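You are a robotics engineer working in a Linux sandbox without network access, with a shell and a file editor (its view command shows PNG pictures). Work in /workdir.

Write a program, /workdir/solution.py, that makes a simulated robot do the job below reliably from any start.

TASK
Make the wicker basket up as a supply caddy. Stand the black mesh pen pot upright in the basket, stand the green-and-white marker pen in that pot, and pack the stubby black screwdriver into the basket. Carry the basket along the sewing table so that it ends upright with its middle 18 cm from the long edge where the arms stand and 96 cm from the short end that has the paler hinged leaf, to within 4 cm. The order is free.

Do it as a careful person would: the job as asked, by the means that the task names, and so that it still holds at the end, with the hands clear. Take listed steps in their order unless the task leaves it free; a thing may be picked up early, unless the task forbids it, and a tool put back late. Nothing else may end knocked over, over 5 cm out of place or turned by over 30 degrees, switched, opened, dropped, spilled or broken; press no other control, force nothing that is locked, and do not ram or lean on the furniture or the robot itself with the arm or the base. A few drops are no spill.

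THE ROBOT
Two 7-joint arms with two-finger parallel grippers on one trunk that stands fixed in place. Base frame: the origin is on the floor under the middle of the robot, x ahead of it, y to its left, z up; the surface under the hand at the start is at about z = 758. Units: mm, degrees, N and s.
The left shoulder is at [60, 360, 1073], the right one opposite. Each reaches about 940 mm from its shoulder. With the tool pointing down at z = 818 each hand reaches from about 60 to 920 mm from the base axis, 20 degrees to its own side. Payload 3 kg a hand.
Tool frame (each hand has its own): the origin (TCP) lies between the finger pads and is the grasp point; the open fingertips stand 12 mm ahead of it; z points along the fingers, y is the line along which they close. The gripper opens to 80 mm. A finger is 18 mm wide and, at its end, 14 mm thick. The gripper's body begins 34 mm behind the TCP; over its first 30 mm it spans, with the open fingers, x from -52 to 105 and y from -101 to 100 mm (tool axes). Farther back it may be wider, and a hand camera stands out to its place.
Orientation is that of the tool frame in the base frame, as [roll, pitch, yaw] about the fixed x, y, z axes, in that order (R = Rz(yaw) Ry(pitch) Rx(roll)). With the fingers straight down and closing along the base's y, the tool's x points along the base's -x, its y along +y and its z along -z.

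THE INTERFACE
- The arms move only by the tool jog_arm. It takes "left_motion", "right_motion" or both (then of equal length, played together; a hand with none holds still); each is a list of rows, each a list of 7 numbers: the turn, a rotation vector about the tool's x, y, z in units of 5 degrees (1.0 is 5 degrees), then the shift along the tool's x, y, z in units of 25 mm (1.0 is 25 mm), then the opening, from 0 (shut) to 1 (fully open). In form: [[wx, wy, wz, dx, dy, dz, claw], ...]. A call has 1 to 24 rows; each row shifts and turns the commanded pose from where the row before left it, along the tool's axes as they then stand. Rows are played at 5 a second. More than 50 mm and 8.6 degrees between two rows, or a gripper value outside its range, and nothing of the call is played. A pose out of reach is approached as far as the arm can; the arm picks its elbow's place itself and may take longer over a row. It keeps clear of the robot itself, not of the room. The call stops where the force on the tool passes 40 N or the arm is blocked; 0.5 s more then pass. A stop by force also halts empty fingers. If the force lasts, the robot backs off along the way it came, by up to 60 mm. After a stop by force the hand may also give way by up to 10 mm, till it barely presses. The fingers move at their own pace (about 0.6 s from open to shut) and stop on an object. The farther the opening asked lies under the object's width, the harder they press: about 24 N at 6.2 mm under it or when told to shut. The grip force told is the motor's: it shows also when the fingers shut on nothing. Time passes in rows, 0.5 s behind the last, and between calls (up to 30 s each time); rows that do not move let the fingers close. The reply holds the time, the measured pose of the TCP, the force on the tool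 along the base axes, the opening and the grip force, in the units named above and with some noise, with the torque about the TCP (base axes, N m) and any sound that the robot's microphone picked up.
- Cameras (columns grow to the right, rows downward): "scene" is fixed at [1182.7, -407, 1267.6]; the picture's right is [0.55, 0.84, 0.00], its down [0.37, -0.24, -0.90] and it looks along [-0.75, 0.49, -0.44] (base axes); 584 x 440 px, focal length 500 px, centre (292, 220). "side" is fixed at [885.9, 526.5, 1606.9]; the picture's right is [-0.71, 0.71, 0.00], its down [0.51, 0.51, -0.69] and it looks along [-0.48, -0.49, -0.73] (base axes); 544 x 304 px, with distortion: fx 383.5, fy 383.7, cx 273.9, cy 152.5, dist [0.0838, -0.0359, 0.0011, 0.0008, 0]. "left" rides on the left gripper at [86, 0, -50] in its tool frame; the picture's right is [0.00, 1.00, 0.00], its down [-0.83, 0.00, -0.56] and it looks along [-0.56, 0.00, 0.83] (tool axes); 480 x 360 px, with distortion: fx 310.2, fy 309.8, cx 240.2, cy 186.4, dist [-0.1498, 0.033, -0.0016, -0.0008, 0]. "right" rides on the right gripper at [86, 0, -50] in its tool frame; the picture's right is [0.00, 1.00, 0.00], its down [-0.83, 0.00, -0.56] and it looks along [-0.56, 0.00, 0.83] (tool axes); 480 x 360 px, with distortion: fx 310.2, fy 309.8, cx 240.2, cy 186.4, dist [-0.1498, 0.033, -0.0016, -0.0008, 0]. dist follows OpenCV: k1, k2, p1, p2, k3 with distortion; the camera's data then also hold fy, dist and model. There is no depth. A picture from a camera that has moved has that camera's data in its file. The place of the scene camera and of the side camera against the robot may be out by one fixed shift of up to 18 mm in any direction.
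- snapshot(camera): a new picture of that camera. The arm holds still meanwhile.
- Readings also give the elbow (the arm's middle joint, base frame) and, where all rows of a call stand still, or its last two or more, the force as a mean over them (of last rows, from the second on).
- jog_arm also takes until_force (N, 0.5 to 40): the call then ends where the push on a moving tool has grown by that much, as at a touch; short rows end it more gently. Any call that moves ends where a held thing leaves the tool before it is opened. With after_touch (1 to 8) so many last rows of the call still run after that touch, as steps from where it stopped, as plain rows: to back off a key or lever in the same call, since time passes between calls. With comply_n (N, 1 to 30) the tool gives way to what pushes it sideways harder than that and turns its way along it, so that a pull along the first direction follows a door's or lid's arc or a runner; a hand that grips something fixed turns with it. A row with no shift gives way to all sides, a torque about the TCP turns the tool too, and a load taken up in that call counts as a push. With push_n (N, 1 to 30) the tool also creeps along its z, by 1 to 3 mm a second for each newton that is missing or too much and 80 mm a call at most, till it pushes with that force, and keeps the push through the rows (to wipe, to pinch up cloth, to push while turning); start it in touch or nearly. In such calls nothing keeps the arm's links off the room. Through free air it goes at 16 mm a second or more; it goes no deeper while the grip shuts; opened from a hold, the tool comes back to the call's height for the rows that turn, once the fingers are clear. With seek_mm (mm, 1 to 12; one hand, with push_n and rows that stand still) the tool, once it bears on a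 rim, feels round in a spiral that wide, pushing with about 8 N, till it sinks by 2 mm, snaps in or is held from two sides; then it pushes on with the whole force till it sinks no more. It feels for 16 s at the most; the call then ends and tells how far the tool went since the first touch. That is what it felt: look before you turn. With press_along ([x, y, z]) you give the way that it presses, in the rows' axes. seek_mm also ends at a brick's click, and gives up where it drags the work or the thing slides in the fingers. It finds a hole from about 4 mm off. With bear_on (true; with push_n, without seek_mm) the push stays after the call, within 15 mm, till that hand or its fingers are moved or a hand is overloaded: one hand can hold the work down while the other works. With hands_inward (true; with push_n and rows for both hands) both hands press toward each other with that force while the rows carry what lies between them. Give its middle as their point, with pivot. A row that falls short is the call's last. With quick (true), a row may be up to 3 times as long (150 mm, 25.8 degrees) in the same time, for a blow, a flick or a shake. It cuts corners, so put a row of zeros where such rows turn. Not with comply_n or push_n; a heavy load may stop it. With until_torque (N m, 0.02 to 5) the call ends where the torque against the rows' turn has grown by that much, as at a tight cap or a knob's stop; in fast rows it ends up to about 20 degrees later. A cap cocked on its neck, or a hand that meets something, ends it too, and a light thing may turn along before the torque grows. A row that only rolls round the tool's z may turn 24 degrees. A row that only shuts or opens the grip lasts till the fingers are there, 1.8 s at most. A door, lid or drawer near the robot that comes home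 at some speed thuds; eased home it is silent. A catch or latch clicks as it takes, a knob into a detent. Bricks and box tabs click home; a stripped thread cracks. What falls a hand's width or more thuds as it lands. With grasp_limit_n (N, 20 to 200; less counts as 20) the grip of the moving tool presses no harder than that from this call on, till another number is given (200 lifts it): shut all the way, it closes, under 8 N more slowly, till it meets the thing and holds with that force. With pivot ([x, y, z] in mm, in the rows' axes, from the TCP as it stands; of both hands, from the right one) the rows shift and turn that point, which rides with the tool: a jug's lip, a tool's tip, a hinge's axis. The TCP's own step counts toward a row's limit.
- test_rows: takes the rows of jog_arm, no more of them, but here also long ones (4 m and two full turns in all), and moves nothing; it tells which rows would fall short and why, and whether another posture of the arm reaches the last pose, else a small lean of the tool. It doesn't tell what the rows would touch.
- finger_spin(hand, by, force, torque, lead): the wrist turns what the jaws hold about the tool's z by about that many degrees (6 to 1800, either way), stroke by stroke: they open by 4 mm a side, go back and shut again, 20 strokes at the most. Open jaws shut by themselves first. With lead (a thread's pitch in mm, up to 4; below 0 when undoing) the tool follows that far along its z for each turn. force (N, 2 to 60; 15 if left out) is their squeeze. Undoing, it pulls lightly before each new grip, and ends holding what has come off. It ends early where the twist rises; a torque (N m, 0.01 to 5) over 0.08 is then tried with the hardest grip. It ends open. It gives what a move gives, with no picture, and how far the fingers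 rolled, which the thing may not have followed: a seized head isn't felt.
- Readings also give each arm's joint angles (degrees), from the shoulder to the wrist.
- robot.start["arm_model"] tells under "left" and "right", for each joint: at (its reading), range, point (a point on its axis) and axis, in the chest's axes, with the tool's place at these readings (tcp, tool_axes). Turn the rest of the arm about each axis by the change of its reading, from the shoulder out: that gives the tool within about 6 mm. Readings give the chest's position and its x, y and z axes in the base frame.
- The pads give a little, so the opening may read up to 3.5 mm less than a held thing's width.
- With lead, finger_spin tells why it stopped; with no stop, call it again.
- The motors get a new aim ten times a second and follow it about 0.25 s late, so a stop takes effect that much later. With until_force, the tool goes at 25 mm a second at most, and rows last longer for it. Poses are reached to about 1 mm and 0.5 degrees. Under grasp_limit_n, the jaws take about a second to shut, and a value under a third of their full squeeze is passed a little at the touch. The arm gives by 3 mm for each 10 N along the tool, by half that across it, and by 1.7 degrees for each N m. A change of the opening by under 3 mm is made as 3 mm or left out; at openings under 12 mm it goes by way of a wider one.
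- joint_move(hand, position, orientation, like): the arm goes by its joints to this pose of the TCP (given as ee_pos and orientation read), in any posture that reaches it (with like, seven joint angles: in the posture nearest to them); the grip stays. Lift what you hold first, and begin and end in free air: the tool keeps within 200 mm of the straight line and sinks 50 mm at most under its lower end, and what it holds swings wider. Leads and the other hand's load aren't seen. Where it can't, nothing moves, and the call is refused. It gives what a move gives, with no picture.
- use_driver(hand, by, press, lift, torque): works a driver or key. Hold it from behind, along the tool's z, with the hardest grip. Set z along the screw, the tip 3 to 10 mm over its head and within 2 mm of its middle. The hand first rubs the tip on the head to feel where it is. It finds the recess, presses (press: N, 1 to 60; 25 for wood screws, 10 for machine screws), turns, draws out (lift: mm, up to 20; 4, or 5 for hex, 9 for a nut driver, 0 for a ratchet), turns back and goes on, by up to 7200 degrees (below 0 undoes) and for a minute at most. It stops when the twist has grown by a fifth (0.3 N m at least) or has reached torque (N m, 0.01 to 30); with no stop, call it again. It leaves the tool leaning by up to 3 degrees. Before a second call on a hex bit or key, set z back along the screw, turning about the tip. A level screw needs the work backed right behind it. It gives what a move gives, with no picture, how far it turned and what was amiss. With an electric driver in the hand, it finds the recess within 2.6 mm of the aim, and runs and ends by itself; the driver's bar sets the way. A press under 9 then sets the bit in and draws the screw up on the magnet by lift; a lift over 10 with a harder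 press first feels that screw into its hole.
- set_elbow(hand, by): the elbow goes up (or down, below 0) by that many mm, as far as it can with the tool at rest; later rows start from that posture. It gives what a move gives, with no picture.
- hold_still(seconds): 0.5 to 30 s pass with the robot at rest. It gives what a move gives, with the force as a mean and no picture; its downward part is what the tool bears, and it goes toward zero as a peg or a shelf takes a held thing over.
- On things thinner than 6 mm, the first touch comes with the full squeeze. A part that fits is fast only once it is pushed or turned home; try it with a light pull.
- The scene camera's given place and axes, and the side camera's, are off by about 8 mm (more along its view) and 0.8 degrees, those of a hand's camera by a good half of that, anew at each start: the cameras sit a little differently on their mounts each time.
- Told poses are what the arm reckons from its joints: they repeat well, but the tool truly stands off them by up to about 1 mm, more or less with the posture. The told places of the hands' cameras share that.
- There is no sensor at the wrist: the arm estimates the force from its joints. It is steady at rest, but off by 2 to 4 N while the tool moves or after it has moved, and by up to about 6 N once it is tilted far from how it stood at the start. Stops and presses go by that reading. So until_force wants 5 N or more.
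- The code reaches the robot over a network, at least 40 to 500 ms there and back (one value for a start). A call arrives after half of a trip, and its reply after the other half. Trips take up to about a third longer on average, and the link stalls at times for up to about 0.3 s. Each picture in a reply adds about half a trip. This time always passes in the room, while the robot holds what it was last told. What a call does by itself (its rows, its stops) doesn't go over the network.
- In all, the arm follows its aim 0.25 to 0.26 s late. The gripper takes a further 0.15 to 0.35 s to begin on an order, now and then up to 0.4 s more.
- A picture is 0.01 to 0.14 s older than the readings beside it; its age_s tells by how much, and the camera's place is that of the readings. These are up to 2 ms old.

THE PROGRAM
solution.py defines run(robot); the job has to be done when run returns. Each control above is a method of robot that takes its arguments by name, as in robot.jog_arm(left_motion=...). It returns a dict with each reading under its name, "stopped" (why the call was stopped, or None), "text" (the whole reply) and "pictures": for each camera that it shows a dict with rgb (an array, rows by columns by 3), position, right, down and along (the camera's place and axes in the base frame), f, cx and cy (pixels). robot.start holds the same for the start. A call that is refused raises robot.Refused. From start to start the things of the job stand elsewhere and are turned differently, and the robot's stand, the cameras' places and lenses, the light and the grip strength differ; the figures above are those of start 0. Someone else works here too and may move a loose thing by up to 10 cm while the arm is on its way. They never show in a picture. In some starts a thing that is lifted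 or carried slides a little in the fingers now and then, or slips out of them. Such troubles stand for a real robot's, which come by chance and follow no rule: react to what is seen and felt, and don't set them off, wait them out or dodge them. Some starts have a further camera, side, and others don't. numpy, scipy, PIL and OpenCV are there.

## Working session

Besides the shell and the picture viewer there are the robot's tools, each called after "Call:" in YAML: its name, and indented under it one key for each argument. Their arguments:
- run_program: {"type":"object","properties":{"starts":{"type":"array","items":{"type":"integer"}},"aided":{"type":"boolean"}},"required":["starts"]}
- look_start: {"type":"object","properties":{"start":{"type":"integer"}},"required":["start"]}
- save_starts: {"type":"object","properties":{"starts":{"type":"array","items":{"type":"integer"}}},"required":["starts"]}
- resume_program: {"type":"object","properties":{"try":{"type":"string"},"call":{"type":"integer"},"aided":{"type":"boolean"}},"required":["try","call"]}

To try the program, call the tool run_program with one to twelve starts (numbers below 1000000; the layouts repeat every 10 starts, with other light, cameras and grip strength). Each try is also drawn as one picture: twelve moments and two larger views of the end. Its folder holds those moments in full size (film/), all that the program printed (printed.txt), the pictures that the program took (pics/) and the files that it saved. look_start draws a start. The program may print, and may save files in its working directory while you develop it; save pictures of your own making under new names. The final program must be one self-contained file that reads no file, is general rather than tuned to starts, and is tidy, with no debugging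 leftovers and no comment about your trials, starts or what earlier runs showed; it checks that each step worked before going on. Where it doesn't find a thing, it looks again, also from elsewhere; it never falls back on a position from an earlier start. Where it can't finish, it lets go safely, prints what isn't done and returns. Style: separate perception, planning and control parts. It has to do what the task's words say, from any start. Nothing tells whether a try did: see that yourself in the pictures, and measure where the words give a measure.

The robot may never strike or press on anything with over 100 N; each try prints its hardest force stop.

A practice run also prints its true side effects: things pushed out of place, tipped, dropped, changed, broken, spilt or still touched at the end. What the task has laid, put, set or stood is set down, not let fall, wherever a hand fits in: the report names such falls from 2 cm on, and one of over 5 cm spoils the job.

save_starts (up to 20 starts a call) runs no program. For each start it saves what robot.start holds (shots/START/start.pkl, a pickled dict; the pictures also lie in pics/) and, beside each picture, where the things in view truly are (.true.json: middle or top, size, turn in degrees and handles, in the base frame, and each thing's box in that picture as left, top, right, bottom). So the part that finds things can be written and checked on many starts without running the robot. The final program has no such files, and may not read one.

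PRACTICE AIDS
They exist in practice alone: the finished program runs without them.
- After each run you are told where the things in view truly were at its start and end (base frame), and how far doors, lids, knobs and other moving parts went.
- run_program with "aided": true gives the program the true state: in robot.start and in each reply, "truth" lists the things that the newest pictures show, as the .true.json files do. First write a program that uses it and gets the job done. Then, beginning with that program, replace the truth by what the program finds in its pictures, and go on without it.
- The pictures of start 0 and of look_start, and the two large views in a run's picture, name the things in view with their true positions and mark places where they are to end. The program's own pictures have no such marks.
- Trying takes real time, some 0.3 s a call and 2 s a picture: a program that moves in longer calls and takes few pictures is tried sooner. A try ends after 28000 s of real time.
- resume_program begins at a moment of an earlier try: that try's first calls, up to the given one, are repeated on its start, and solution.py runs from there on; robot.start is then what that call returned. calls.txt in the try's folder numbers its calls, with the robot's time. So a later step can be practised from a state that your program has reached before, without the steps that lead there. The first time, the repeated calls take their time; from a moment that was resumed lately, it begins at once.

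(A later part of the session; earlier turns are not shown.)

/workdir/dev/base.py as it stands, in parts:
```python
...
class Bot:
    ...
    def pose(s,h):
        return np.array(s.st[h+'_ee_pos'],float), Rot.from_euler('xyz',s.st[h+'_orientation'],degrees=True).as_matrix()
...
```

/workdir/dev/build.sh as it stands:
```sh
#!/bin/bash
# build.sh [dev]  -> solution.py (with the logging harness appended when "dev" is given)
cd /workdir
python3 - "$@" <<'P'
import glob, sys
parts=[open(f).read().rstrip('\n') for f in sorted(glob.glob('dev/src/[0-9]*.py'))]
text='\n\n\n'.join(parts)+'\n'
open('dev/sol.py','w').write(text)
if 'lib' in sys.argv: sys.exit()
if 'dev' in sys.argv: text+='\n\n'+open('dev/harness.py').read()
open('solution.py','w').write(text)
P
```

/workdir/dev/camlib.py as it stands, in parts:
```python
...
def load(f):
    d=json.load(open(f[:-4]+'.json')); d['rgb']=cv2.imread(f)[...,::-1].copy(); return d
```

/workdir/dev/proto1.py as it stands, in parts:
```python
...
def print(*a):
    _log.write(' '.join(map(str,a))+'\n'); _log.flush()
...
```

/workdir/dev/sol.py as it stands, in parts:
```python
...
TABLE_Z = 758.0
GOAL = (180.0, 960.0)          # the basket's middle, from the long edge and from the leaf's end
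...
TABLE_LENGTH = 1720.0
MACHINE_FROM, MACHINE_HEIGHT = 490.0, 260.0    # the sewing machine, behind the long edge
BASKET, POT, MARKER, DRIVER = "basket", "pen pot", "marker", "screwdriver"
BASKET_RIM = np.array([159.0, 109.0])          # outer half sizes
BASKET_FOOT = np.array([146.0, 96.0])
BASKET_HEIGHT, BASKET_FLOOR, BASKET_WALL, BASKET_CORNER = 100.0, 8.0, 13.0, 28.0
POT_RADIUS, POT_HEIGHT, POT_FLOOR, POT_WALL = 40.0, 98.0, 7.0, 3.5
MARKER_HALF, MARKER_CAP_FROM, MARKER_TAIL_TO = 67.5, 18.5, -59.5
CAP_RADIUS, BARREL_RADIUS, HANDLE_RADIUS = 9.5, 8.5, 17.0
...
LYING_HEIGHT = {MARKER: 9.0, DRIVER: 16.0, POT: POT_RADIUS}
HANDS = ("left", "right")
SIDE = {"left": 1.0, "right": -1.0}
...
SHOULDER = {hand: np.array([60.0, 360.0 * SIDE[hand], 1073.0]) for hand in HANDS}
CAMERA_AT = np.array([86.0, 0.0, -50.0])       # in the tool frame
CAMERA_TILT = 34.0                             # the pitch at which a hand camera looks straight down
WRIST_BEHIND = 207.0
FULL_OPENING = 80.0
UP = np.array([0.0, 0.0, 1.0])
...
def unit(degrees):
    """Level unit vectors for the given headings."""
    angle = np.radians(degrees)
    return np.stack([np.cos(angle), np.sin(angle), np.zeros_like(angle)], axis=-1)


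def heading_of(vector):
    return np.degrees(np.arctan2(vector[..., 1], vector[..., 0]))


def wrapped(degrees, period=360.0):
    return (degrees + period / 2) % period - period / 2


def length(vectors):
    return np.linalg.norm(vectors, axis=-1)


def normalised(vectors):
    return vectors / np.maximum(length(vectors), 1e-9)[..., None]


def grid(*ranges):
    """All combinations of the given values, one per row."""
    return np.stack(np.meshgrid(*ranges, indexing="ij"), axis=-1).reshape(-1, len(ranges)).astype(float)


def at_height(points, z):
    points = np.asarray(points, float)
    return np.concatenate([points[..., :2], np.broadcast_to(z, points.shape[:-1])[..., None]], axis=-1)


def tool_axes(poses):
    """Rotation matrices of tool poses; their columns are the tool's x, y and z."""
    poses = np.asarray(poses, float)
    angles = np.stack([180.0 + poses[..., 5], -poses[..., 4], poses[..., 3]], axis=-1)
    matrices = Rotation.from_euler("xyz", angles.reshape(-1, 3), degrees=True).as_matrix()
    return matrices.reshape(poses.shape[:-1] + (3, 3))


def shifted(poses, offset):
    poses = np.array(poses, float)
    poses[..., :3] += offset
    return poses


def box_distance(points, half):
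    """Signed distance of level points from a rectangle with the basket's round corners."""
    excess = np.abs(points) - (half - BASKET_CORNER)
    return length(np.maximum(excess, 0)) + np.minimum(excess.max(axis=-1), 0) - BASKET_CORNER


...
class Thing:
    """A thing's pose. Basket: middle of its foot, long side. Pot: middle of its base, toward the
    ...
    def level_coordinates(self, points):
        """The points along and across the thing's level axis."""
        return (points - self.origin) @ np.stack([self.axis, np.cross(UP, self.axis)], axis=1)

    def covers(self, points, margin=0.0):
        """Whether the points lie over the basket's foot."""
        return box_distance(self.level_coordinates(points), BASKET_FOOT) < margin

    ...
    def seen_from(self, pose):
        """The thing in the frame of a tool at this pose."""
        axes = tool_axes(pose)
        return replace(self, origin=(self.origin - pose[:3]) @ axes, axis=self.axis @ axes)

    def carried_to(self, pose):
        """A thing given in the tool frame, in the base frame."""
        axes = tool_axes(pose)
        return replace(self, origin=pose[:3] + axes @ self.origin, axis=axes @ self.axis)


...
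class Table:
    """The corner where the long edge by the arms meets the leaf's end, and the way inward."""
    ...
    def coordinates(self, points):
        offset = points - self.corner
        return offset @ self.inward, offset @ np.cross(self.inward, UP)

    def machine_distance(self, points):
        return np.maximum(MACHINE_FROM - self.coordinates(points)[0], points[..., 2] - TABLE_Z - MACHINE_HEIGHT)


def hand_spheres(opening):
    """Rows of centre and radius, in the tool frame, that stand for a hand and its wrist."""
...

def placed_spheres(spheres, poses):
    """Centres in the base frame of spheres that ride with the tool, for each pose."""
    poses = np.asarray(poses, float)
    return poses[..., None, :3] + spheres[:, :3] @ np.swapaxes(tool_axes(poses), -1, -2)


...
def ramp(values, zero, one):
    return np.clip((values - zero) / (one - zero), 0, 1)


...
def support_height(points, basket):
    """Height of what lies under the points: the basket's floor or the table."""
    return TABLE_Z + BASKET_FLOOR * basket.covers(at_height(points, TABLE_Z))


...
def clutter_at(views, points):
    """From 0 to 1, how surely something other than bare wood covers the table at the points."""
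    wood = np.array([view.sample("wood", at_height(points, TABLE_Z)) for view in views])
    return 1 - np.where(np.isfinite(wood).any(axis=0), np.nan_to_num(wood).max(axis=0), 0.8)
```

View /workdir/dev/m.png

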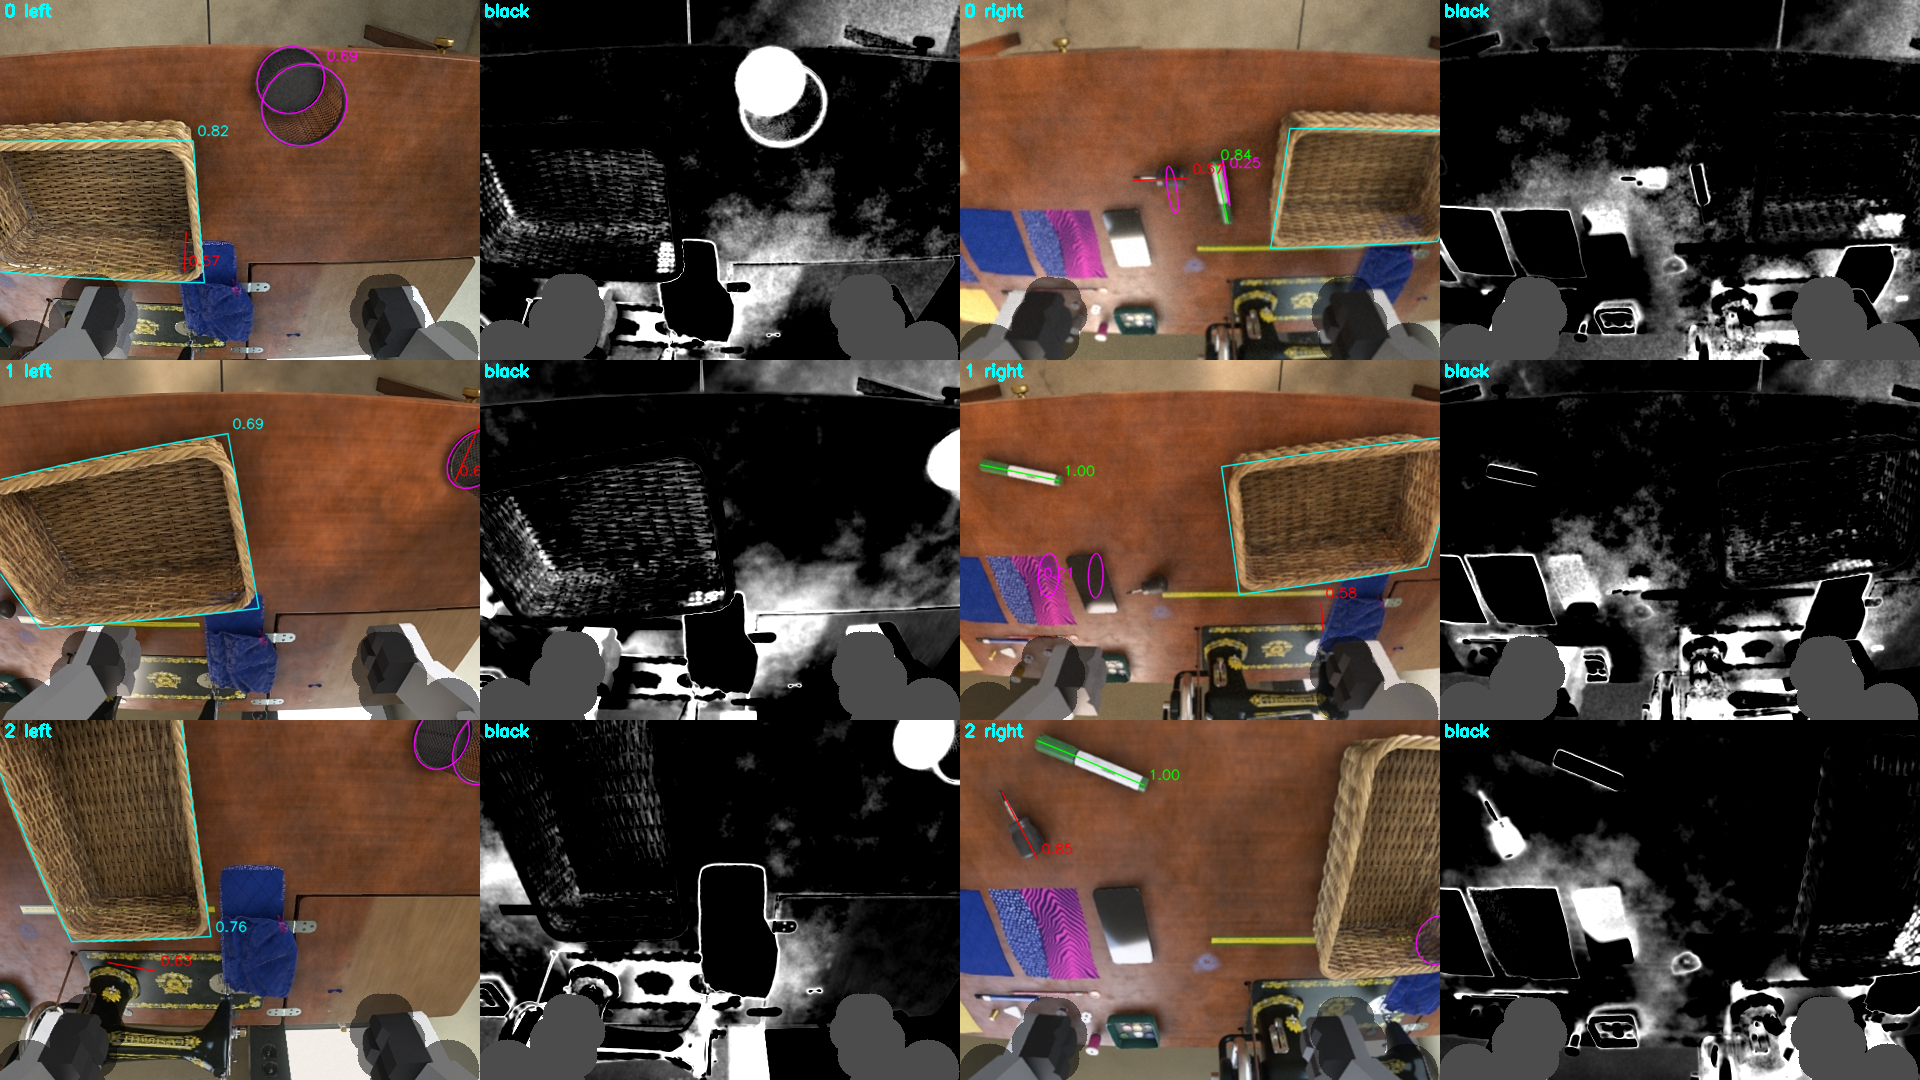

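```bash
cd /workdir; cat > dev/src/20_planning.py <<'E'
# ======================================================================================
# Planning: many hand poses are tried against a model of the scene and ranked by the room they leave
# ======================================================================================

ROOM_NEEDED, ROOM_AMPLE = 5.0, 22.0
GROUND_CREDIT = 20.0           # heights are known far better than places, so a hand may pass nearer the table
OPENING = {DRIVER: 64.0, POT: 40.0, MARKER: 48.0, BASKET: 44.0}        # on the way to a thing
RELEASE = {DRIVER: 52.0, POT: 28.0, MARKER: 40.0, BASKET: 40.0}
POT_GRIP_DEPTH, MARKER_GRIP_AT, RIM_GRIP_Z, RIM_GRIP_AT = 18.0, 47.0, TABLE_Z + 82.0, np.array([154.5, 104.5])
WALL_FLARE = 8.0
DRIVER_OFF_MIDDLE = 26.0       # as far along the basket as a hand fits in; the pot takes the other half
HEADINGS = np.arange(-60.0, 480.0, 15.0)


@dataclass(frozen=True, eq=False)
class Scene:
    table: Table
    things: dict

    def plus(self, *things):
        return replace(self, things={**self.things, **{thing.kind: thing for thing in things}})

    def minus(self, *kinds):
        return replace(self, things={kind: thing for kind, thing in self.things.items() if kind not in kinds})

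    def contents(self):
        """The things that are in the basket."""
        basket = self.things[BASKET]
        return [thing for kind, thing in self.things.items() if kind != BASKET and basket.covers(thing.origin)]

    def with_basket_at(self, basket):
        """The scene after the basket has gone there with all that is in it."""
        before, after = (np.r_[place.origin, heading_of(place.axis), 0, 0] for place in (self.things[BASKET], basket))
        return self.plus(basket, *(thing.seen_from(before).carried_to(after) for thing in self.contents()))

    def distance(self, points):
        return np.min([self.table.machine_distance(points)] + [thing.distance(points) for thing in self.things.values()], axis=0)

    def room_for_hand(self, poses, opening, touched=None):
        """Least distance of the hand from everything; its fingers may be at the touched thing."""
        spheres = hand_spheres(opening)
        centres = placed_spheres(spheres, poses)
        gaps = np.minimum(self.minus(touched).distance(centres),
                          centres[..., 2] - support_height(centres, self.things[BASKET]) + GROUND_CREDIT)
        if touched in self.things:
            gaps = np.minimum(gaps, np.where(is_finger(spheres), np.inf, self.things[touched].distance(centres) + 8))
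        return (gaps - spheres[:, 3]).min(axis=-1)

    def room_for_load(self, poses, load):
        spheres = load.spheres()
        return (self.distance(placed_spheres(spheres, poses)) - spheres[:, 3]).min(axis=-1)


@dataclass(frozen=True, eq=False)
class Option:
    """A pose for a hand, and the way along which it leaves that pose."""
    hand: str
    pose: np.ndarray
    merit: float
    way_out: np.ndarray

    def backed_off(self, distance):
        return shifted(self.pose, self.way_out * distance)


def reach_margin(hand, poses):
    """Roughly how far the arm is from its full stretch (mm) or its wrist from its stop (degrees)."""
    pointing = tool_axes(poses)[..., 2]
    flange = poses[..., :3] - WRIST_BEHIND * pointing - SHOULDER[hand]
    sideways = flange - (flange * pointing).sum(axis=-1, keepdims=True) * pointing
    stretch = length(flange - WRIST_OFFSET * normalised(sideways))
    twist = np.abs(poses[..., 3] - heading_of(flange) - (180 - 45 * SIDE[hand]))
    return np.min([ARM_STRETCH - stretch, stretch - ARM_FOLDED, WRIST_TWIST - twist], axis=0)


def ease(hand, poses):
    """Zero for a posture well within the arm's range, and the lower the nearer it is to a limit."""
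    return 0.25 * np.minimum(reach_margin(hand, poses) - 45, 0)


def ranked(hand, poses, room, liking, ways_out=UP):
    """The poses that have room and are in reach, the best first."""
    merit = np.minimum(room, ROOM_AMPLE) + ease(hand, poses) + liking
    usable = (room > ROOM_NEEDED) & (reach_margin(hand, poses) > 0)
    ways_out = np.broadcast_to(ways_out, (len(poses), 3))
    return [Option(hand, poses[i], merit[i], ways_out[i]) for i in np.argsort(-merit) if usable[i]]


def best_first(options):
    return sorted(options, key=lambda option: -option.merit)


def posed(points, headings, pitches, rolls=0.0):
    poses = np.zeros((len(headings), 6))
    poses[:, :3], poses[:, 3], poses[:, 4], poses[:, 5] = points, headings, pitches, rolls
    return poses


def holding(load, points, headings, pitches):
    """Poses that bring the origin of what the hand holds to the points."""
    poses = posed(points, headings, pitches)
    return shifted(poses, -tool_axes(poses) @ load.origin)


def plan_look(scene, hand, point, distance, near_heading=180.0):
    """Poses from which the hand's camera has the point in the clear part of its picture."""
    headings, pitches = grid(HEADINGS, CAMERA_TILT + np.arange(-32, 9, 8)).T
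    poses = posed(point, headings, pitches)
    sight = np.radians(CAMERA_TILT - 6)
    poses = shifted(poses, -tool_axes(poses) @ (CAMERA_AT + distance * np.array([-np.sin(sight), 0, np.cos(sight)])))
    liking = -0.5 * np.abs(pitches - CAMERA_TILT + 6) - 0.04 * np.abs(headings - near_heading)
    return ranked(hand, poses, scene.room_for_hand(poses, FULL_OPENING) - 25, liking)


def grasp_candidates(thing, ground):
    """Poses at which the fingers would hold the thing well, and how much each is liked."""
    if thing.kind == POT and thing.upright:
        headings, sides, pitches = grid(HEADINGS, [-90, 90], [-15, 0, 15]).T
        points = thing.origin + unit(headings + sides) * (POT_RADIUS - POT_WALL / 2) + UP * (POT_HEIGHT - POT_GRIP_DEPTH)
        return posed(points, headings, pitches), -0.2 * np.abs(pitches) - 0.02 * np.abs(headings - 180)
    pitches = {DRIVER: [-15, 0, 10, 20], MARKER: [0, 15, 25, 32, 37], POT: [0]}[thing.kind]
    headings, pitches = grid(heading_of(thing.axis) + np.arange(-180, 721, 180), pitches).T
    if thing.kind == MARKER:
        points, liking = thing.origin - unit(headings) * MARKER_GRIP_AT, 0.6 * pitches
    else:
        points, liking = np.tile(thing.origin, (len(headings), 1)), np.zeros(len(headings))
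    finger_drop = 12 * np.cos(np.radians(pitches)) + 9 * np.abs(np.sin(np.radians(pitches)))
    points[:, 2] = np.maximum(points[:, 2], ground + finger_drop + 2.5)
    return posed(points, headings, pitches), liking


def plan_grasp(scene, kind, hands=HANDS):
    """Ways to take the thing; one for the screwdriver also has to fit into the basket."""
    thing = scene.things[kind]
    poses, liking = grasp_candidates(thing, support_height(thing.origin, scene.things[BASKET]))
    room = scene.room_for_hand(poses, OPENING[kind], touched=kind)
    options = [option for hand in hands
               for option in ranked(hand, poses, room, liking - 0.02 * length(thing.origin - SHOULDER[hand]))]
    if kind == DRIVER:
        places = [plan_packing(scene.minus(kind), option.hand, thing.seen_from(option.pose), option.pose[4]) for option in options]
        options = [replace(option, merit=option.merit + place[0].merit) for option, place in zip(options, places) if place]
    return best_first(options)


def plan_packing(scene, hand, load, pitch):
    """Ways to set the screwdriver or the pot on the basket's floor."""
    basket = scene.things[BASKET]
    if load.kind == DRIVER:
        along, across, headings = grid([-DRIVER_OFF_MIDDLE, 0, DRIVER_OFF_MIDDLE], np.arange(-40, 41, 8),
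                                       heading_of(basket.axis) + np.arange(-90, 631, 180)).T
        height, liking = LYING_HEIGHT[DRIVER], 1.5 * np.abs(along)
    else:
        along, across, headings = grid(np.arange(-80, 81, 8), [-32, -16, 0, 16, 32], HEADINGS[::2]).T
        height, liking = 0.0, -0.35 * np.hypot(along, across) - 0.02 * np.abs(headings - 180)
    points = (basket.origin + np.outer(along, basket.axis) + np.outer(across, np.cross(UP, basket.axis))
              + UP * (BASKET_FLOOR + height))
    poses = holding(load, points, headings, pitch)
    room = np.minimum(scene.room_for_hand(poses, RELEASE[load.kind]), scene.room_for_load(poses, load))
    return ranked(hand, poses, room, liking - 0.02 * length(points - SHOULDER[hand]))


def hanging_slope(load):
    """The pitch of the hand at which a held marker is level."""
    outward = load.axis * np.sign(load.origin @ load.axis)
    return np.degrees(np.arctan2(outward[2], outward[0]))


def plan_standing(scene, hand, load):
    """Ways to lower the marker into the pot, so that it comes to lean where no hand will have to be."""
    floor = scene.things[POT].origin + UP * POT_FLOOR
    depth, play = POT_HEIGHT - POT_FLOOR, POT_RADIUS - POT_WALL - CAP_RADIUS
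    headings, leans = grid(HEADINGS, [8, 12, 16, 20]).T
    sway = depth / 2 * np.tan(np.radians(leans))
    feet = floor + unit(headings) * sway[:, None]
    rising = normalised(UP * depth - 2 * unit(headings) * sway[:, None])
    poses = holding(load, feet + rising * MARKER_HALF, headings, hanging_slope(load) - 90 + leans)
    room = np.minimum(scene.room_for_hand(poses, RELEASE[MARKER], touched=POT), play - sway + 3)

    def room_to_carry(heading):
        leaning = normalised(UP * depth - unit(heading) * (play + 12))
        later = scene.plus(Thing(MARKER, floor + unit(heading) * 12 + leaning * MARKER_HALF, leaning))
        carries = plan_carry(later, later.things[BASKET])
        return carries[0].merit if carries else -40.0

    prospects = {heading: room_to_carry(heading) for heading in set(headings % 360)}
    return ranked(hand, poses, room, [0.5 * prospects[heading % 360] for heading in headings], rising)


def plan_putting_down(scene, hand, load, pitch, near):
    """Ways to set a held thing on a free part of the table."""
    from_edge, from_end, headings = grid([90, 140, 190], np.arange(200, TABLE_LENGTH - 200, 50), HEADINGS[::3]).T
    points = scene.table.place(from_edge, from_end) + UP * (0.0 if load.kind == POT else LYING_HEIGHT[load.kind])
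    poses = holding(load, points, headings, pitch)
    room = np.minimum(scene.room_for_hand(poses, FULL_OPENING), scene.room_for_load(poses, load))
    free = scene.distance(points + UP * 40) - 130
    room[scene.things[BASKET].covers(points)] = 0
    return ranked(hand, poses, room, 0.5 * np.minimum(free, 0) - 0.03 * length(points - near) - 0.03 * np.abs(headings - 180))


def moved_with(poses, before, after):
    """Where tool poses go that ride with the basket from one place to another."""
    turn = wrapped(heading_of(after.axis) - heading_of(before.axis))
    poses = np.array(poses, float)
    poses[..., :3] = after.origin + (poses[..., :3] - before.origin) @ Rotation.from_euler("z", turn, degrees=True).as_matrix().T
    poses[..., 3] += turn
    return poses


@dataclass(frozen=True, eq=False)
class Carry:
    """Where each hand takes the basket's rim, and where the basket goes."""
    grips: dict
    target: Thing
    merit: float


def plan_carry(scene, target):
    """Ways to carry the basket there, with the hands on opposite points of its rim."""
    basket = scene.things[BASKET]
    arrived = scene.with_basket_at(target)
    frame = np.stack([basket.axis, np.cross(UP, basket.axis)])
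    holds = ([((RIM_GRIP_AT[0], offset), 0, offset) for offset in (0, -25, 25, -50, 50)]
             + [((offset, RIM_GRIP_AT[1]), 90, 40 + abs(offset) / 4) for offset in (-70, 70, -95, 95)])
    carries = []
    for place, facing, awkward in holds:
        offset, outward = np.array(place) @ frame, heading_of(basket.axis) + facing
        way = 1 if unit(outward)[1] > 0 else -1
        grips = {}
        for hand in HANDS:
            end = way * SIDE[hand]
            turns, laps = grid([-90, 90], [-360, 0, 360, 720]).T
            poses = posed(at_height(basket.origin + end * offset, RIM_GRIP_Z), outward + 90 - 90 * end + turns + laps,
                          0.0, np.sign(turns) * WALL_FLARE)
            later = moved_with(poses, basket, target)
            fitting = (reach_margin(hand, poses) > 0) & (reach_margin(hand, later) > 0)
            poses, later = poses[fitting], later[fitting]
            if len(poses):
                room = np.minimum(scene.room_for_hand(poses, OPENING[BASKET], touched=BASKET),
                                  arrived.room_for_hand(later, OPENING[BASKET], touched=BASKET))
                grips[hand] = ranked(hand, poses, room, ease(hand, later) - 0.01 * np.abs(poses[:, 3] - 180))
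        if all(grips.get(hand) for hand in HANDS):
            best = {hand: grips[hand][0] for hand in HANDS}
            carries.append(Carry(best, target, min(option.merit for option in best.values()) - 0.1 * abs(awkward)))
    return best_first(carries)


def plan_making_room(scene, kind):
    """The shortest carry of the basket after which a hand fits at the thing, or None."""
    basket = scene.things[BASKET]
    outside = [thing for thing in scene.things.values() if thing is not basket and thing not in scene.contents()]
    spheres = np.vstack([thing.spheres() for thing in outside])

    def gap(origin):
        return (box_distance(replace(basket, origin=origin).level_coordinates(spheres[:, :3]), BASKET_RIM) - spheres[:, 3]).min()

    shifts = at_height(grid(np.arange(-60, 61, 30), np.arange(-180, 181, 30)), 0.0)
    best = None
    for shift in shifts[np.argsort(length(shifts))][1:]:
        target = replace(basket, origin=basket.origin + shift)
        depth = np.abs(np.stack([target.axis, np.cross(UP, target.axis)]) @ scene.table.inward) @ BASKET_FOOT
        on_table = depth < scene.table.coordinates(target.origin)[0] < MACHINE_FROM - 100 - depth
        passes = min(gap(basket.origin + shift * part) for part in (0.25, 0.5, 0.75)) > min(gap(basket.origin), 15) - 2
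        if not (on_table and passes and gap(target.origin) > 25):
            continue
        arrived = scene.with_basket_at(target)
        grasps = plan_grasp(arrived, kind)
        carries = plan_carry(scene, target) if grasps else []
        if carries:
            room = arrived.room_for_hand(grasps[0].pose, OPENING[kind] + 30, touched=kind)
            merit = grasps[0].merit + min(room, ROOM_AMPLE) + carries[0].merit - 0.1 * length(shift)
            best = max(best or (merit, target), (merit, target), key=lambda entry: entry[0])
    return best and best[1]


def plan_goal(scene, views):
    """The basket at its goal: square to the table, and a little aside where that keeps it off other things."""
    basket, table = scene.things[BASKET], scene.table
    heading = heading_of(basket.axis) - wrapped(heading_of(basket.axis) - heading_of(table.inward), 90)
    shifts = grid(*[np.arange(-16, 17, 4)] * 2)
    shifts = shifts[length(shifts) <= 17]
    middles = table.place(*(shifts + GOAL).T)
    around = grid(np.arange(-180, 181, 4), np.arange(-130, 131, 4))
    weights = ramp(box_distance(around, BASKET_FOOT), 22, 2)
    points = middles[:, None] + around @ np.stack([unit(heading), unit(heading + 90)])
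    clutter = ramp(clutter_at(views, points), 0.5, 0.9) * (table.coordinates(points)[0] > 10)
    return Thing(BASKET, middles[(clutter @ weights + 0.6 * length(shifts)).argmin()], unit(heading))


def interpolated(start, waypoints, step, turn):
    """Poses from the start through the waypoints, at most so far (mm) and so much turned (degrees) apart."""
    poses = [np.asarray(start, float)]
    for waypoint in waypoints:
        change = waypoint - poses[-1]
        count = int(np.ceil(max(length(change[:3]) / step, length(change[3:]) / turn, 1e-6)))
        poses.extend(np.linspace(poses[-1], waypoint, count + 1)[1:])
    return np.array(poses)


def plan_routes(scene, hand, start, end, opening, load):
    """Lists of waypoints between two poses in free air, the lowest and most direct first."""
    def room(poses):
        gaps = scene.room_for_hand(poses, opening)
        return np.minimum(gaps, scene.room_for_load(poses, load)) if load else gaps

    wanted = min(ROOM_AMPLE, room(np.array([start, end])).min() - 2)
    twist = abs(end[3] - start[3])
    routes = []
    for z in np.arange(min(start[2], end[2]), TABLE_Z + 380, 30):
        first, last = (np.r_[pose[:2], max(pose[2], z), pose[3:]] for pose in (start, end))
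        middle = (first + last) / 2
        middle[:2] += (SHOULDER[hand][:2] + [430, -100 * SIDE[hand]] - middle[:2]) * min(twist / 300, 0.6)
        middle[4:] *= 0.3
        for detour, waypoints in ((0, [first, last, end]), (40, [first, middle, last, end])):
            poses = interpolated(start, waypoints, 20, 10)
            strain = max(15 - reach_margin(hand, poses).min(), 0)
            routes.append((z + detour + 4 * strain + 100 * max(wanted - room(poses).min(), 0), waypoints))
    return [waypoints for _, waypoints in sorted(routes + [(np.inf, [end])], key=lambda route: route[0])]
E
python3 - <<'E'
import re
p='/workdir/dev/src/00_models.py'; s=open(p).read()
s=s.replace("WRIST_BEHIND = 207.0\n","WRIST_BEHIND, WRIST_OFFSET, WRIST_TWIST = 207.0, 88.0, 155.0\nARM_FOLDED, ARM_STRETCH = 230.0, 705.0         # from the shoulder to the wrist\n")
s=s.replace("def placed_spheres(","def is_finger(spheres):\n    return spheres[:, 2] > -30\n\n\ndef placed_spheres(")
open(p,'w').write(s)
E
dev/build.sh lib
cat > dev/t_plan.py <<'E'
import sys, json, time
sys.path.insert(0,'/workdir/dev')
from sol import *
np.set_printoptions(precision=0,suppress=True,linewidth=160)
def scene_of(s):
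    T={}
    for c in ('scene','left','right'):
        T.update({x['name']:x for x in json.load(open(f'shots/{s}/pics/000_{c}.true.json'))['things']})
    tf=T['table front']['top']; table=Table(np.array([tf[0]-180,tf[1]+860,TABLE_Z]),unit(0.))
    b=T['finished-work basket']; m=T['marker pen']; d=T['stubby screwdriver']
    return Scene(table,{BASKET:Thing(BASKET,at_height(b['centre'],TABLE_Z),unit(b['yaw'])),POT:Thing(POT,at_height(T['pen pot']['centre'],TABLE_Z),UP),
        MARKER:Thing(MARKER,np.array(m['centre']),unit(m['yaw'])),DRIVER:Thing(DRIVER,np.array(d['handles'][0]),unit(d['yaw']))})
if __name__=='__main__':
  for s in sys.argv[1:]:
    sc=scene_of(s); print('==',s,{k[:3]:(t.origin[:2],round(float(heading_of(t.axis)))) for k,t in sc.things.items()})
    for kind in (DRIVER,POT,MARKER):
        t0=time.time(); g=plan_grasp(sc,kind)
        if not g:
            tg=plan_making_room(sc,kind); print('  room',tg and tg.origin-sc.things[BASKET].origin,'%.1fs'%(time.time()-t0))
            sc=sc.with_basket_at(tg); g=plan_grasp(sc,kind)
        g=g[0]; load=sc.things[kind].seen_from(g.pose); r=sc.room_for_hand(g.pose,OPENING[kind],kind); sc=sc.minus(kind)
        p=(plan_standing(sc,g.hand,load) if kind==MARKER else plan_packing(sc,g.hand,load,g.pose[4]))[0]
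        th=load.carried_to(p.pose)
        print(' ',kind[:6],g.hand,g.pose,'room %.0f reach %.0f'%(r,reach_margin(g.hand,g.pose)),'->',p.pose,'room %.0f/%.0f reach %.0f'%(sc.room_for_hand(p.pose,RELEASE[kind],POT if kind==MARKER else None),sc.room_for_load(p.pose,load),reach_margin(p.hand,p.pose)),'at',sc.things[BASKET].level_coordinates(th.origin),'%.1fs'%(time.time()-t0))
        if kind==MARKER:
            h=p.pose[3]; lean=normalised(UP*91-unit(h)*39); th=Thing(MARKER,sc.things[POT].origin+UP*7+unit(h)*12+lean*67,lean)
        sc=sc.plus(th)
    b=sc.things[BASKET]; hd=heading_of(b.axis)-wrapped(heading_of(b.axis),90)
    c=plan_carry(sc,Thing(BASKET,sc.table.place(*GOAL),unit(hd)))
    print('  carry',[(h,b.level_coordinates(o.pose[:3]),o.pose[3:],round(float(sc.room_for_hand(o.pose,44,BASKET)))) for h,o in c[0].grips.items()] if c else None, c and round(c[0].merit))
E
python3 dev/t_plan.py 0 1 2 3 4 5 6 7 8 9 2>&1 | sed 's/array//g'
```

```text
== 0 {'bas': (([660., 100.]), -90), 'pen': (([518., 365.]), 0), 'mar': (([ 718., -133.]), 12), 'scr': (([ 681., -213.]), -87)}
  screwd right [ 681. -213.  774.  273.    0.    0.] room 24 reach 120 -> [628.  74. 782. 360.   0.   0.] room 9/33 reach 57 at [ 26. -32.] 0.2s
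  pen po left [518. 403. 838. 180.   0.   0.] room 22 reach 115 -> [676. 186. 846. 180.   0.   0.] room 22/24 reach 94 at [-48.  16.] 0.3s
  room [ 0. 30.  0.] 1.1s
  marker left [ 672. -143.  775.   12.   37.    0.] room 21 reach 50 -> [680. 182. 887. 225. -41.   0.] room 20/17 reach 37 at [-51.  19.] 1.8s
  carry [('left', ([-154.,  -50.]), ([180.,   0.,   8.]), 24), ('right', ([154.,  50.]), ([180.,   0.,  -8.]), 25)] 17
== 1 {'bas': (([639.,   8.]), -81), 'pen': (([546., 476.]), 0), 'mar': (([ 589., -487.]), -105), 'scr': (([ 823., -282.]), -66)}
  screwd right [ 823. -282.  775.  294.   20.    0.] room 24 reach 36 -> [635. -19. 783. 369.  20.   0.] room 12/21 reach 44 at [26. -8.] 0.1s
  pen po left [546. 514. 838. 180.   0.   0.] room 22 reach 128 -> [649.  96. 846. 150.   0.   0.] room 22/26 reach 116 at [-56.   0.] 0.2s
  marker right [ 601. -442.  775.  255.   37.    0.] room 25 reach 129 -> [630.  64. 888. 300. -45.   0.] room 36/20 reach 84 at [-59.  -1.] 0.8s
  carry [('left', ([-154.,   50.]), ([189.,   0.,   8.]), 19), ('right', ([154., -50.]), ([189.,   0.,  -8.]), 25)] 5
== 2 {'bas': (([644.,  21.]), 3), 'pen': (([536., 446.]), 0), 'mar': (([ 535., -372.]), -114), 'scr': (([ 630., -476.]), -159)}
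  screwd right [ 630. -476.  775.  201.   20.    0.] room 24 reach 139 -> [618.  20. 783. 273.  20.   0.] room 12/13 reach 72 at [-26.   0.] 0.1s
  pen po left [536. 484. 838. 180.   0.   0.] room 22 reach 125 -> [681.  57. 846. 210.   0.   0.] room 22/26 reach 54 at [56. -0.] 0.2s
  marker right [ 554. -329.  775.  246.   37.    0.] room 25 reach 149 -> [701.  24. 888. 210. -45.   0.] room 26/20 reach 109 at [59.  1.] 0.7s
  carry [('left', ([-70., 104.]), ([183.,   0.,   8.]), 25), ('right', ([  70., -104.]), ([183.,   0.,  -8.]), 18)] 13
== 3 {'bas': (([660., 116.]), -91), 'pen': (([668., 373.]), 0), 'mar': (([ 839., -207.]), -159), 'scr': (([ 526., -152.]), -25)}
  screwd right [ 526. -152.  775.  335.   20.    0.] room 20 reach 76 -> [660.  90. 783. 359.  20.   0.] room 12/13 reach 61 at [26. -0.] 0.3s
  pen po left [668. 411. 838. 180.   0.   0.] room 22 reach 115 -> [664. 197. 846. 150.   0.   0.] room 22/20 reach 125 at [-48. -16.] 0.2s
  marker right [ 795. -224.  775.  381.   37.    0.] room 25 reach 7 -> [645. 165. 888. 285. -45.   0.] room 39/20 reach 58 at [-51. -17.] 0.7s
  carry [('left', ([-155.,   50.]), ([179.,   0.,   8.]), 24), ('right', ([155., -50.]), ([179.,   0.,  -8.]), 25)] 15
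== 4 {'bas': (([660.,  50.]), -90), 'pen': (([693., 449.]), 0), 'mar': (([ 658., -384.]), -142), 'scr': (([ 741., -185.]), 19)}
  room [ 0. 60.  0.] 3.7s
  screwd right [ 741. -185.  775.  379.   20.    0.] room 24 reach 15 -> [652.  84. 783. 360.  20.   0.] room 12/21 reach 60 at [26. -8.] 3.9s
  pen po left [693. 487. 838. 180.   0.   0.] room 22 reach 121 -> [660. 196. 846. 180.   0.   0.] room 22/18 reach 95 at [-48.   0.] 0.3s
  marker right [ 695. -355.  775.  218.   37.    0.] room 25 reach 37 -> [660. 159. 888. 255. -45.   0.] room 39/20 reach 96 at [-51.   1.] 0.8s
  carry [('left', ([-154.,  -50.]), ([180.,   0.,   8.]), 20), ('right', ([154.,  50.]), ([180.,   0.,  -8.]), 25)] 15
== 5 {'bas': (([647., 167.]), 88), 'pen': (([579., 404.]), 0), 'mar': (([ 596., -359.]), -7), 'scr': (([ 835., -241.]), 103)}
  screwd right [ 835. -241.  775.  283.   20.    0.] room 19 reach 3 -> [646. 141. 783. 358.  20.   0.] room 12/13 reach 60 at [-26.  -0.] 0.1s
  pen po left [579. 442. 838. 180.   0.   0.] room 22 reach 119 -> [630. 256. 846. 210.   0.   0.] room 22/26 reach 70 at [56. -0.] 0.2s
  marker right [ 643. -365.  775.  173.   37.    0.] room 25 reach 64 -> [650. 224. 888. 240. -45.   0.] room 25/20 reach 73 at [59. -1.] 0.7s
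  carry [('left', ([155.,  50.]), ([178.,   0.,   8.]), 19), ('right', ([-155.,  -50.]), ([178.,   0.,  -8.]), 25)] 14
== 6 {'bas': (([610., 100.]), -90), 'pen': (([540., 419.]), 0), 'mar': (([ 509., -167.]), 36), 'scr': (([ 634., -456.]), 105)}
  screwd right [ 634. -456.  775.  105.   20.    0.] room 24 reach 51 -> [610.  74. 783. 360.  20.   0.] room 12/13 reach 62 at [26. -0.] 0.1s
  pen po left [540. 457. 838. 180.   0.   0.] room 22 reach 121 -> [610. 186. 846. 180.   0.   0.] room 22/18 reach 92 at [-48.   0.] 0.2s
  marker left [ 471. -195.  775.   36.   37.    0.] room 25 reach 80 -> [600. 138. 884.  45. -33.   0.] room 18/10 reach 78 at [-43.  -5.] 0.8s
  carry [('left', ([-154.,    0.]), ([180.,   0.,   8.]), 19), ('right', ([154.,  -0.]), ([180.,   0.,  -8.]), 25)] 19
== 7 {'bas': (([590., 130.]), -98), 'pen': (([539., 602.]), 0), 'mar': (([ 625., -351.]), 145), 'scr': (([ 630., -155.]), -112)}
  screwd right [ 630. -155.  775.  248.   20.    0.] room 24 reach 129 -> [586. 104. 783. 352.  20.   0.] room 12/13 reach 74 at [26. -0.] 0.2s
  pen po left [539. 640. 838. 180.   0.   0.] room 22 reach 140 -> [581. 218. 846. 180.   0.   0.] room 22/19 reach 95 at [-48. -16.] 0.3s
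  marker right [ 586. -324.  775.  325.   37.    0.] room 25 reach 69 -> [580. 181. 888. 300. -45.   0.] room 25/20 reach 68 at [-50. -18.] 0.8s
  carry [('left', ([-155.,   50.]), ([172.,   0.,   8.]), 24), ('right', ([155., -50.]), ([172.,   0.,  -8.]), 25)] 17
== 8 {'bas': (([660.,   0.]), -90), 'pen': (([701., 333.]), 0), 'mar': (([ 592., -372.]), 94), 'scr': (([ 785., -303.]), 140)}
  screwd right [ 785. -303.  774.  140.    0.    0.] room 24 reach 59 -> [628. -26. 782. 360.   0.   0.] room 9/33 reach 50 at [ 26. -32.] 0.1s
  pen po left [701. 371. 838. 180.   0.   0.] room 22 reach 111 -> [676.  86. 846. 180.   0.   0.] room 22/24 reach 86 at [-48.  16.] 0.3s
  marker right [ 589. -325.  775.  274.   37.    0.] room 25 reach 123 -> [676.  49. 888. 270. -45.   0.] room 39/20 reach 117 at [-51.  16.] 1.2s
  carry [('left', ([-154.,  -50.]), ([180.,   0.,   8.]), 24), ('right', ([154.,  50.]), ([180.,   0.,  -8.]), 25)] 17
== 9 {'bas': (([623.,  16.]), 101), 'pen': (([542., 422.]), 0), 'mar': (([ 572., -299.]), -108), 'scr': (([ 686., -564.]), -152)}
  screwd right [ 686. -564.  775.  208.   20.    0.] room 24 reach 75 -> [628. -10. 783. 191.  20.   0.] room 12/13 reach 51 at [-26.  -0.] 0.1s
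  pen po left [542. 460. 838. 180.   0.   0.] room 22 reach 122 -> [631. 104. 846. 150.   0.   0.] room 22/26 reach 116 at [56. -0.] 0.2s
  marker right [ 557. -344.  775.   72.   37.    0.] room 25 reach 15 -> [613.  72. 888. 255. -45.   0.] room 28/20 reach 154 at [59. -1.] 0.8s
  carry [('left', ([154.,  50.]), ([191.,   0.,   8.]), 19), ('right', ([-154.,  -50.]), ([191.,   0.,  -8.]), 25)] 14
```

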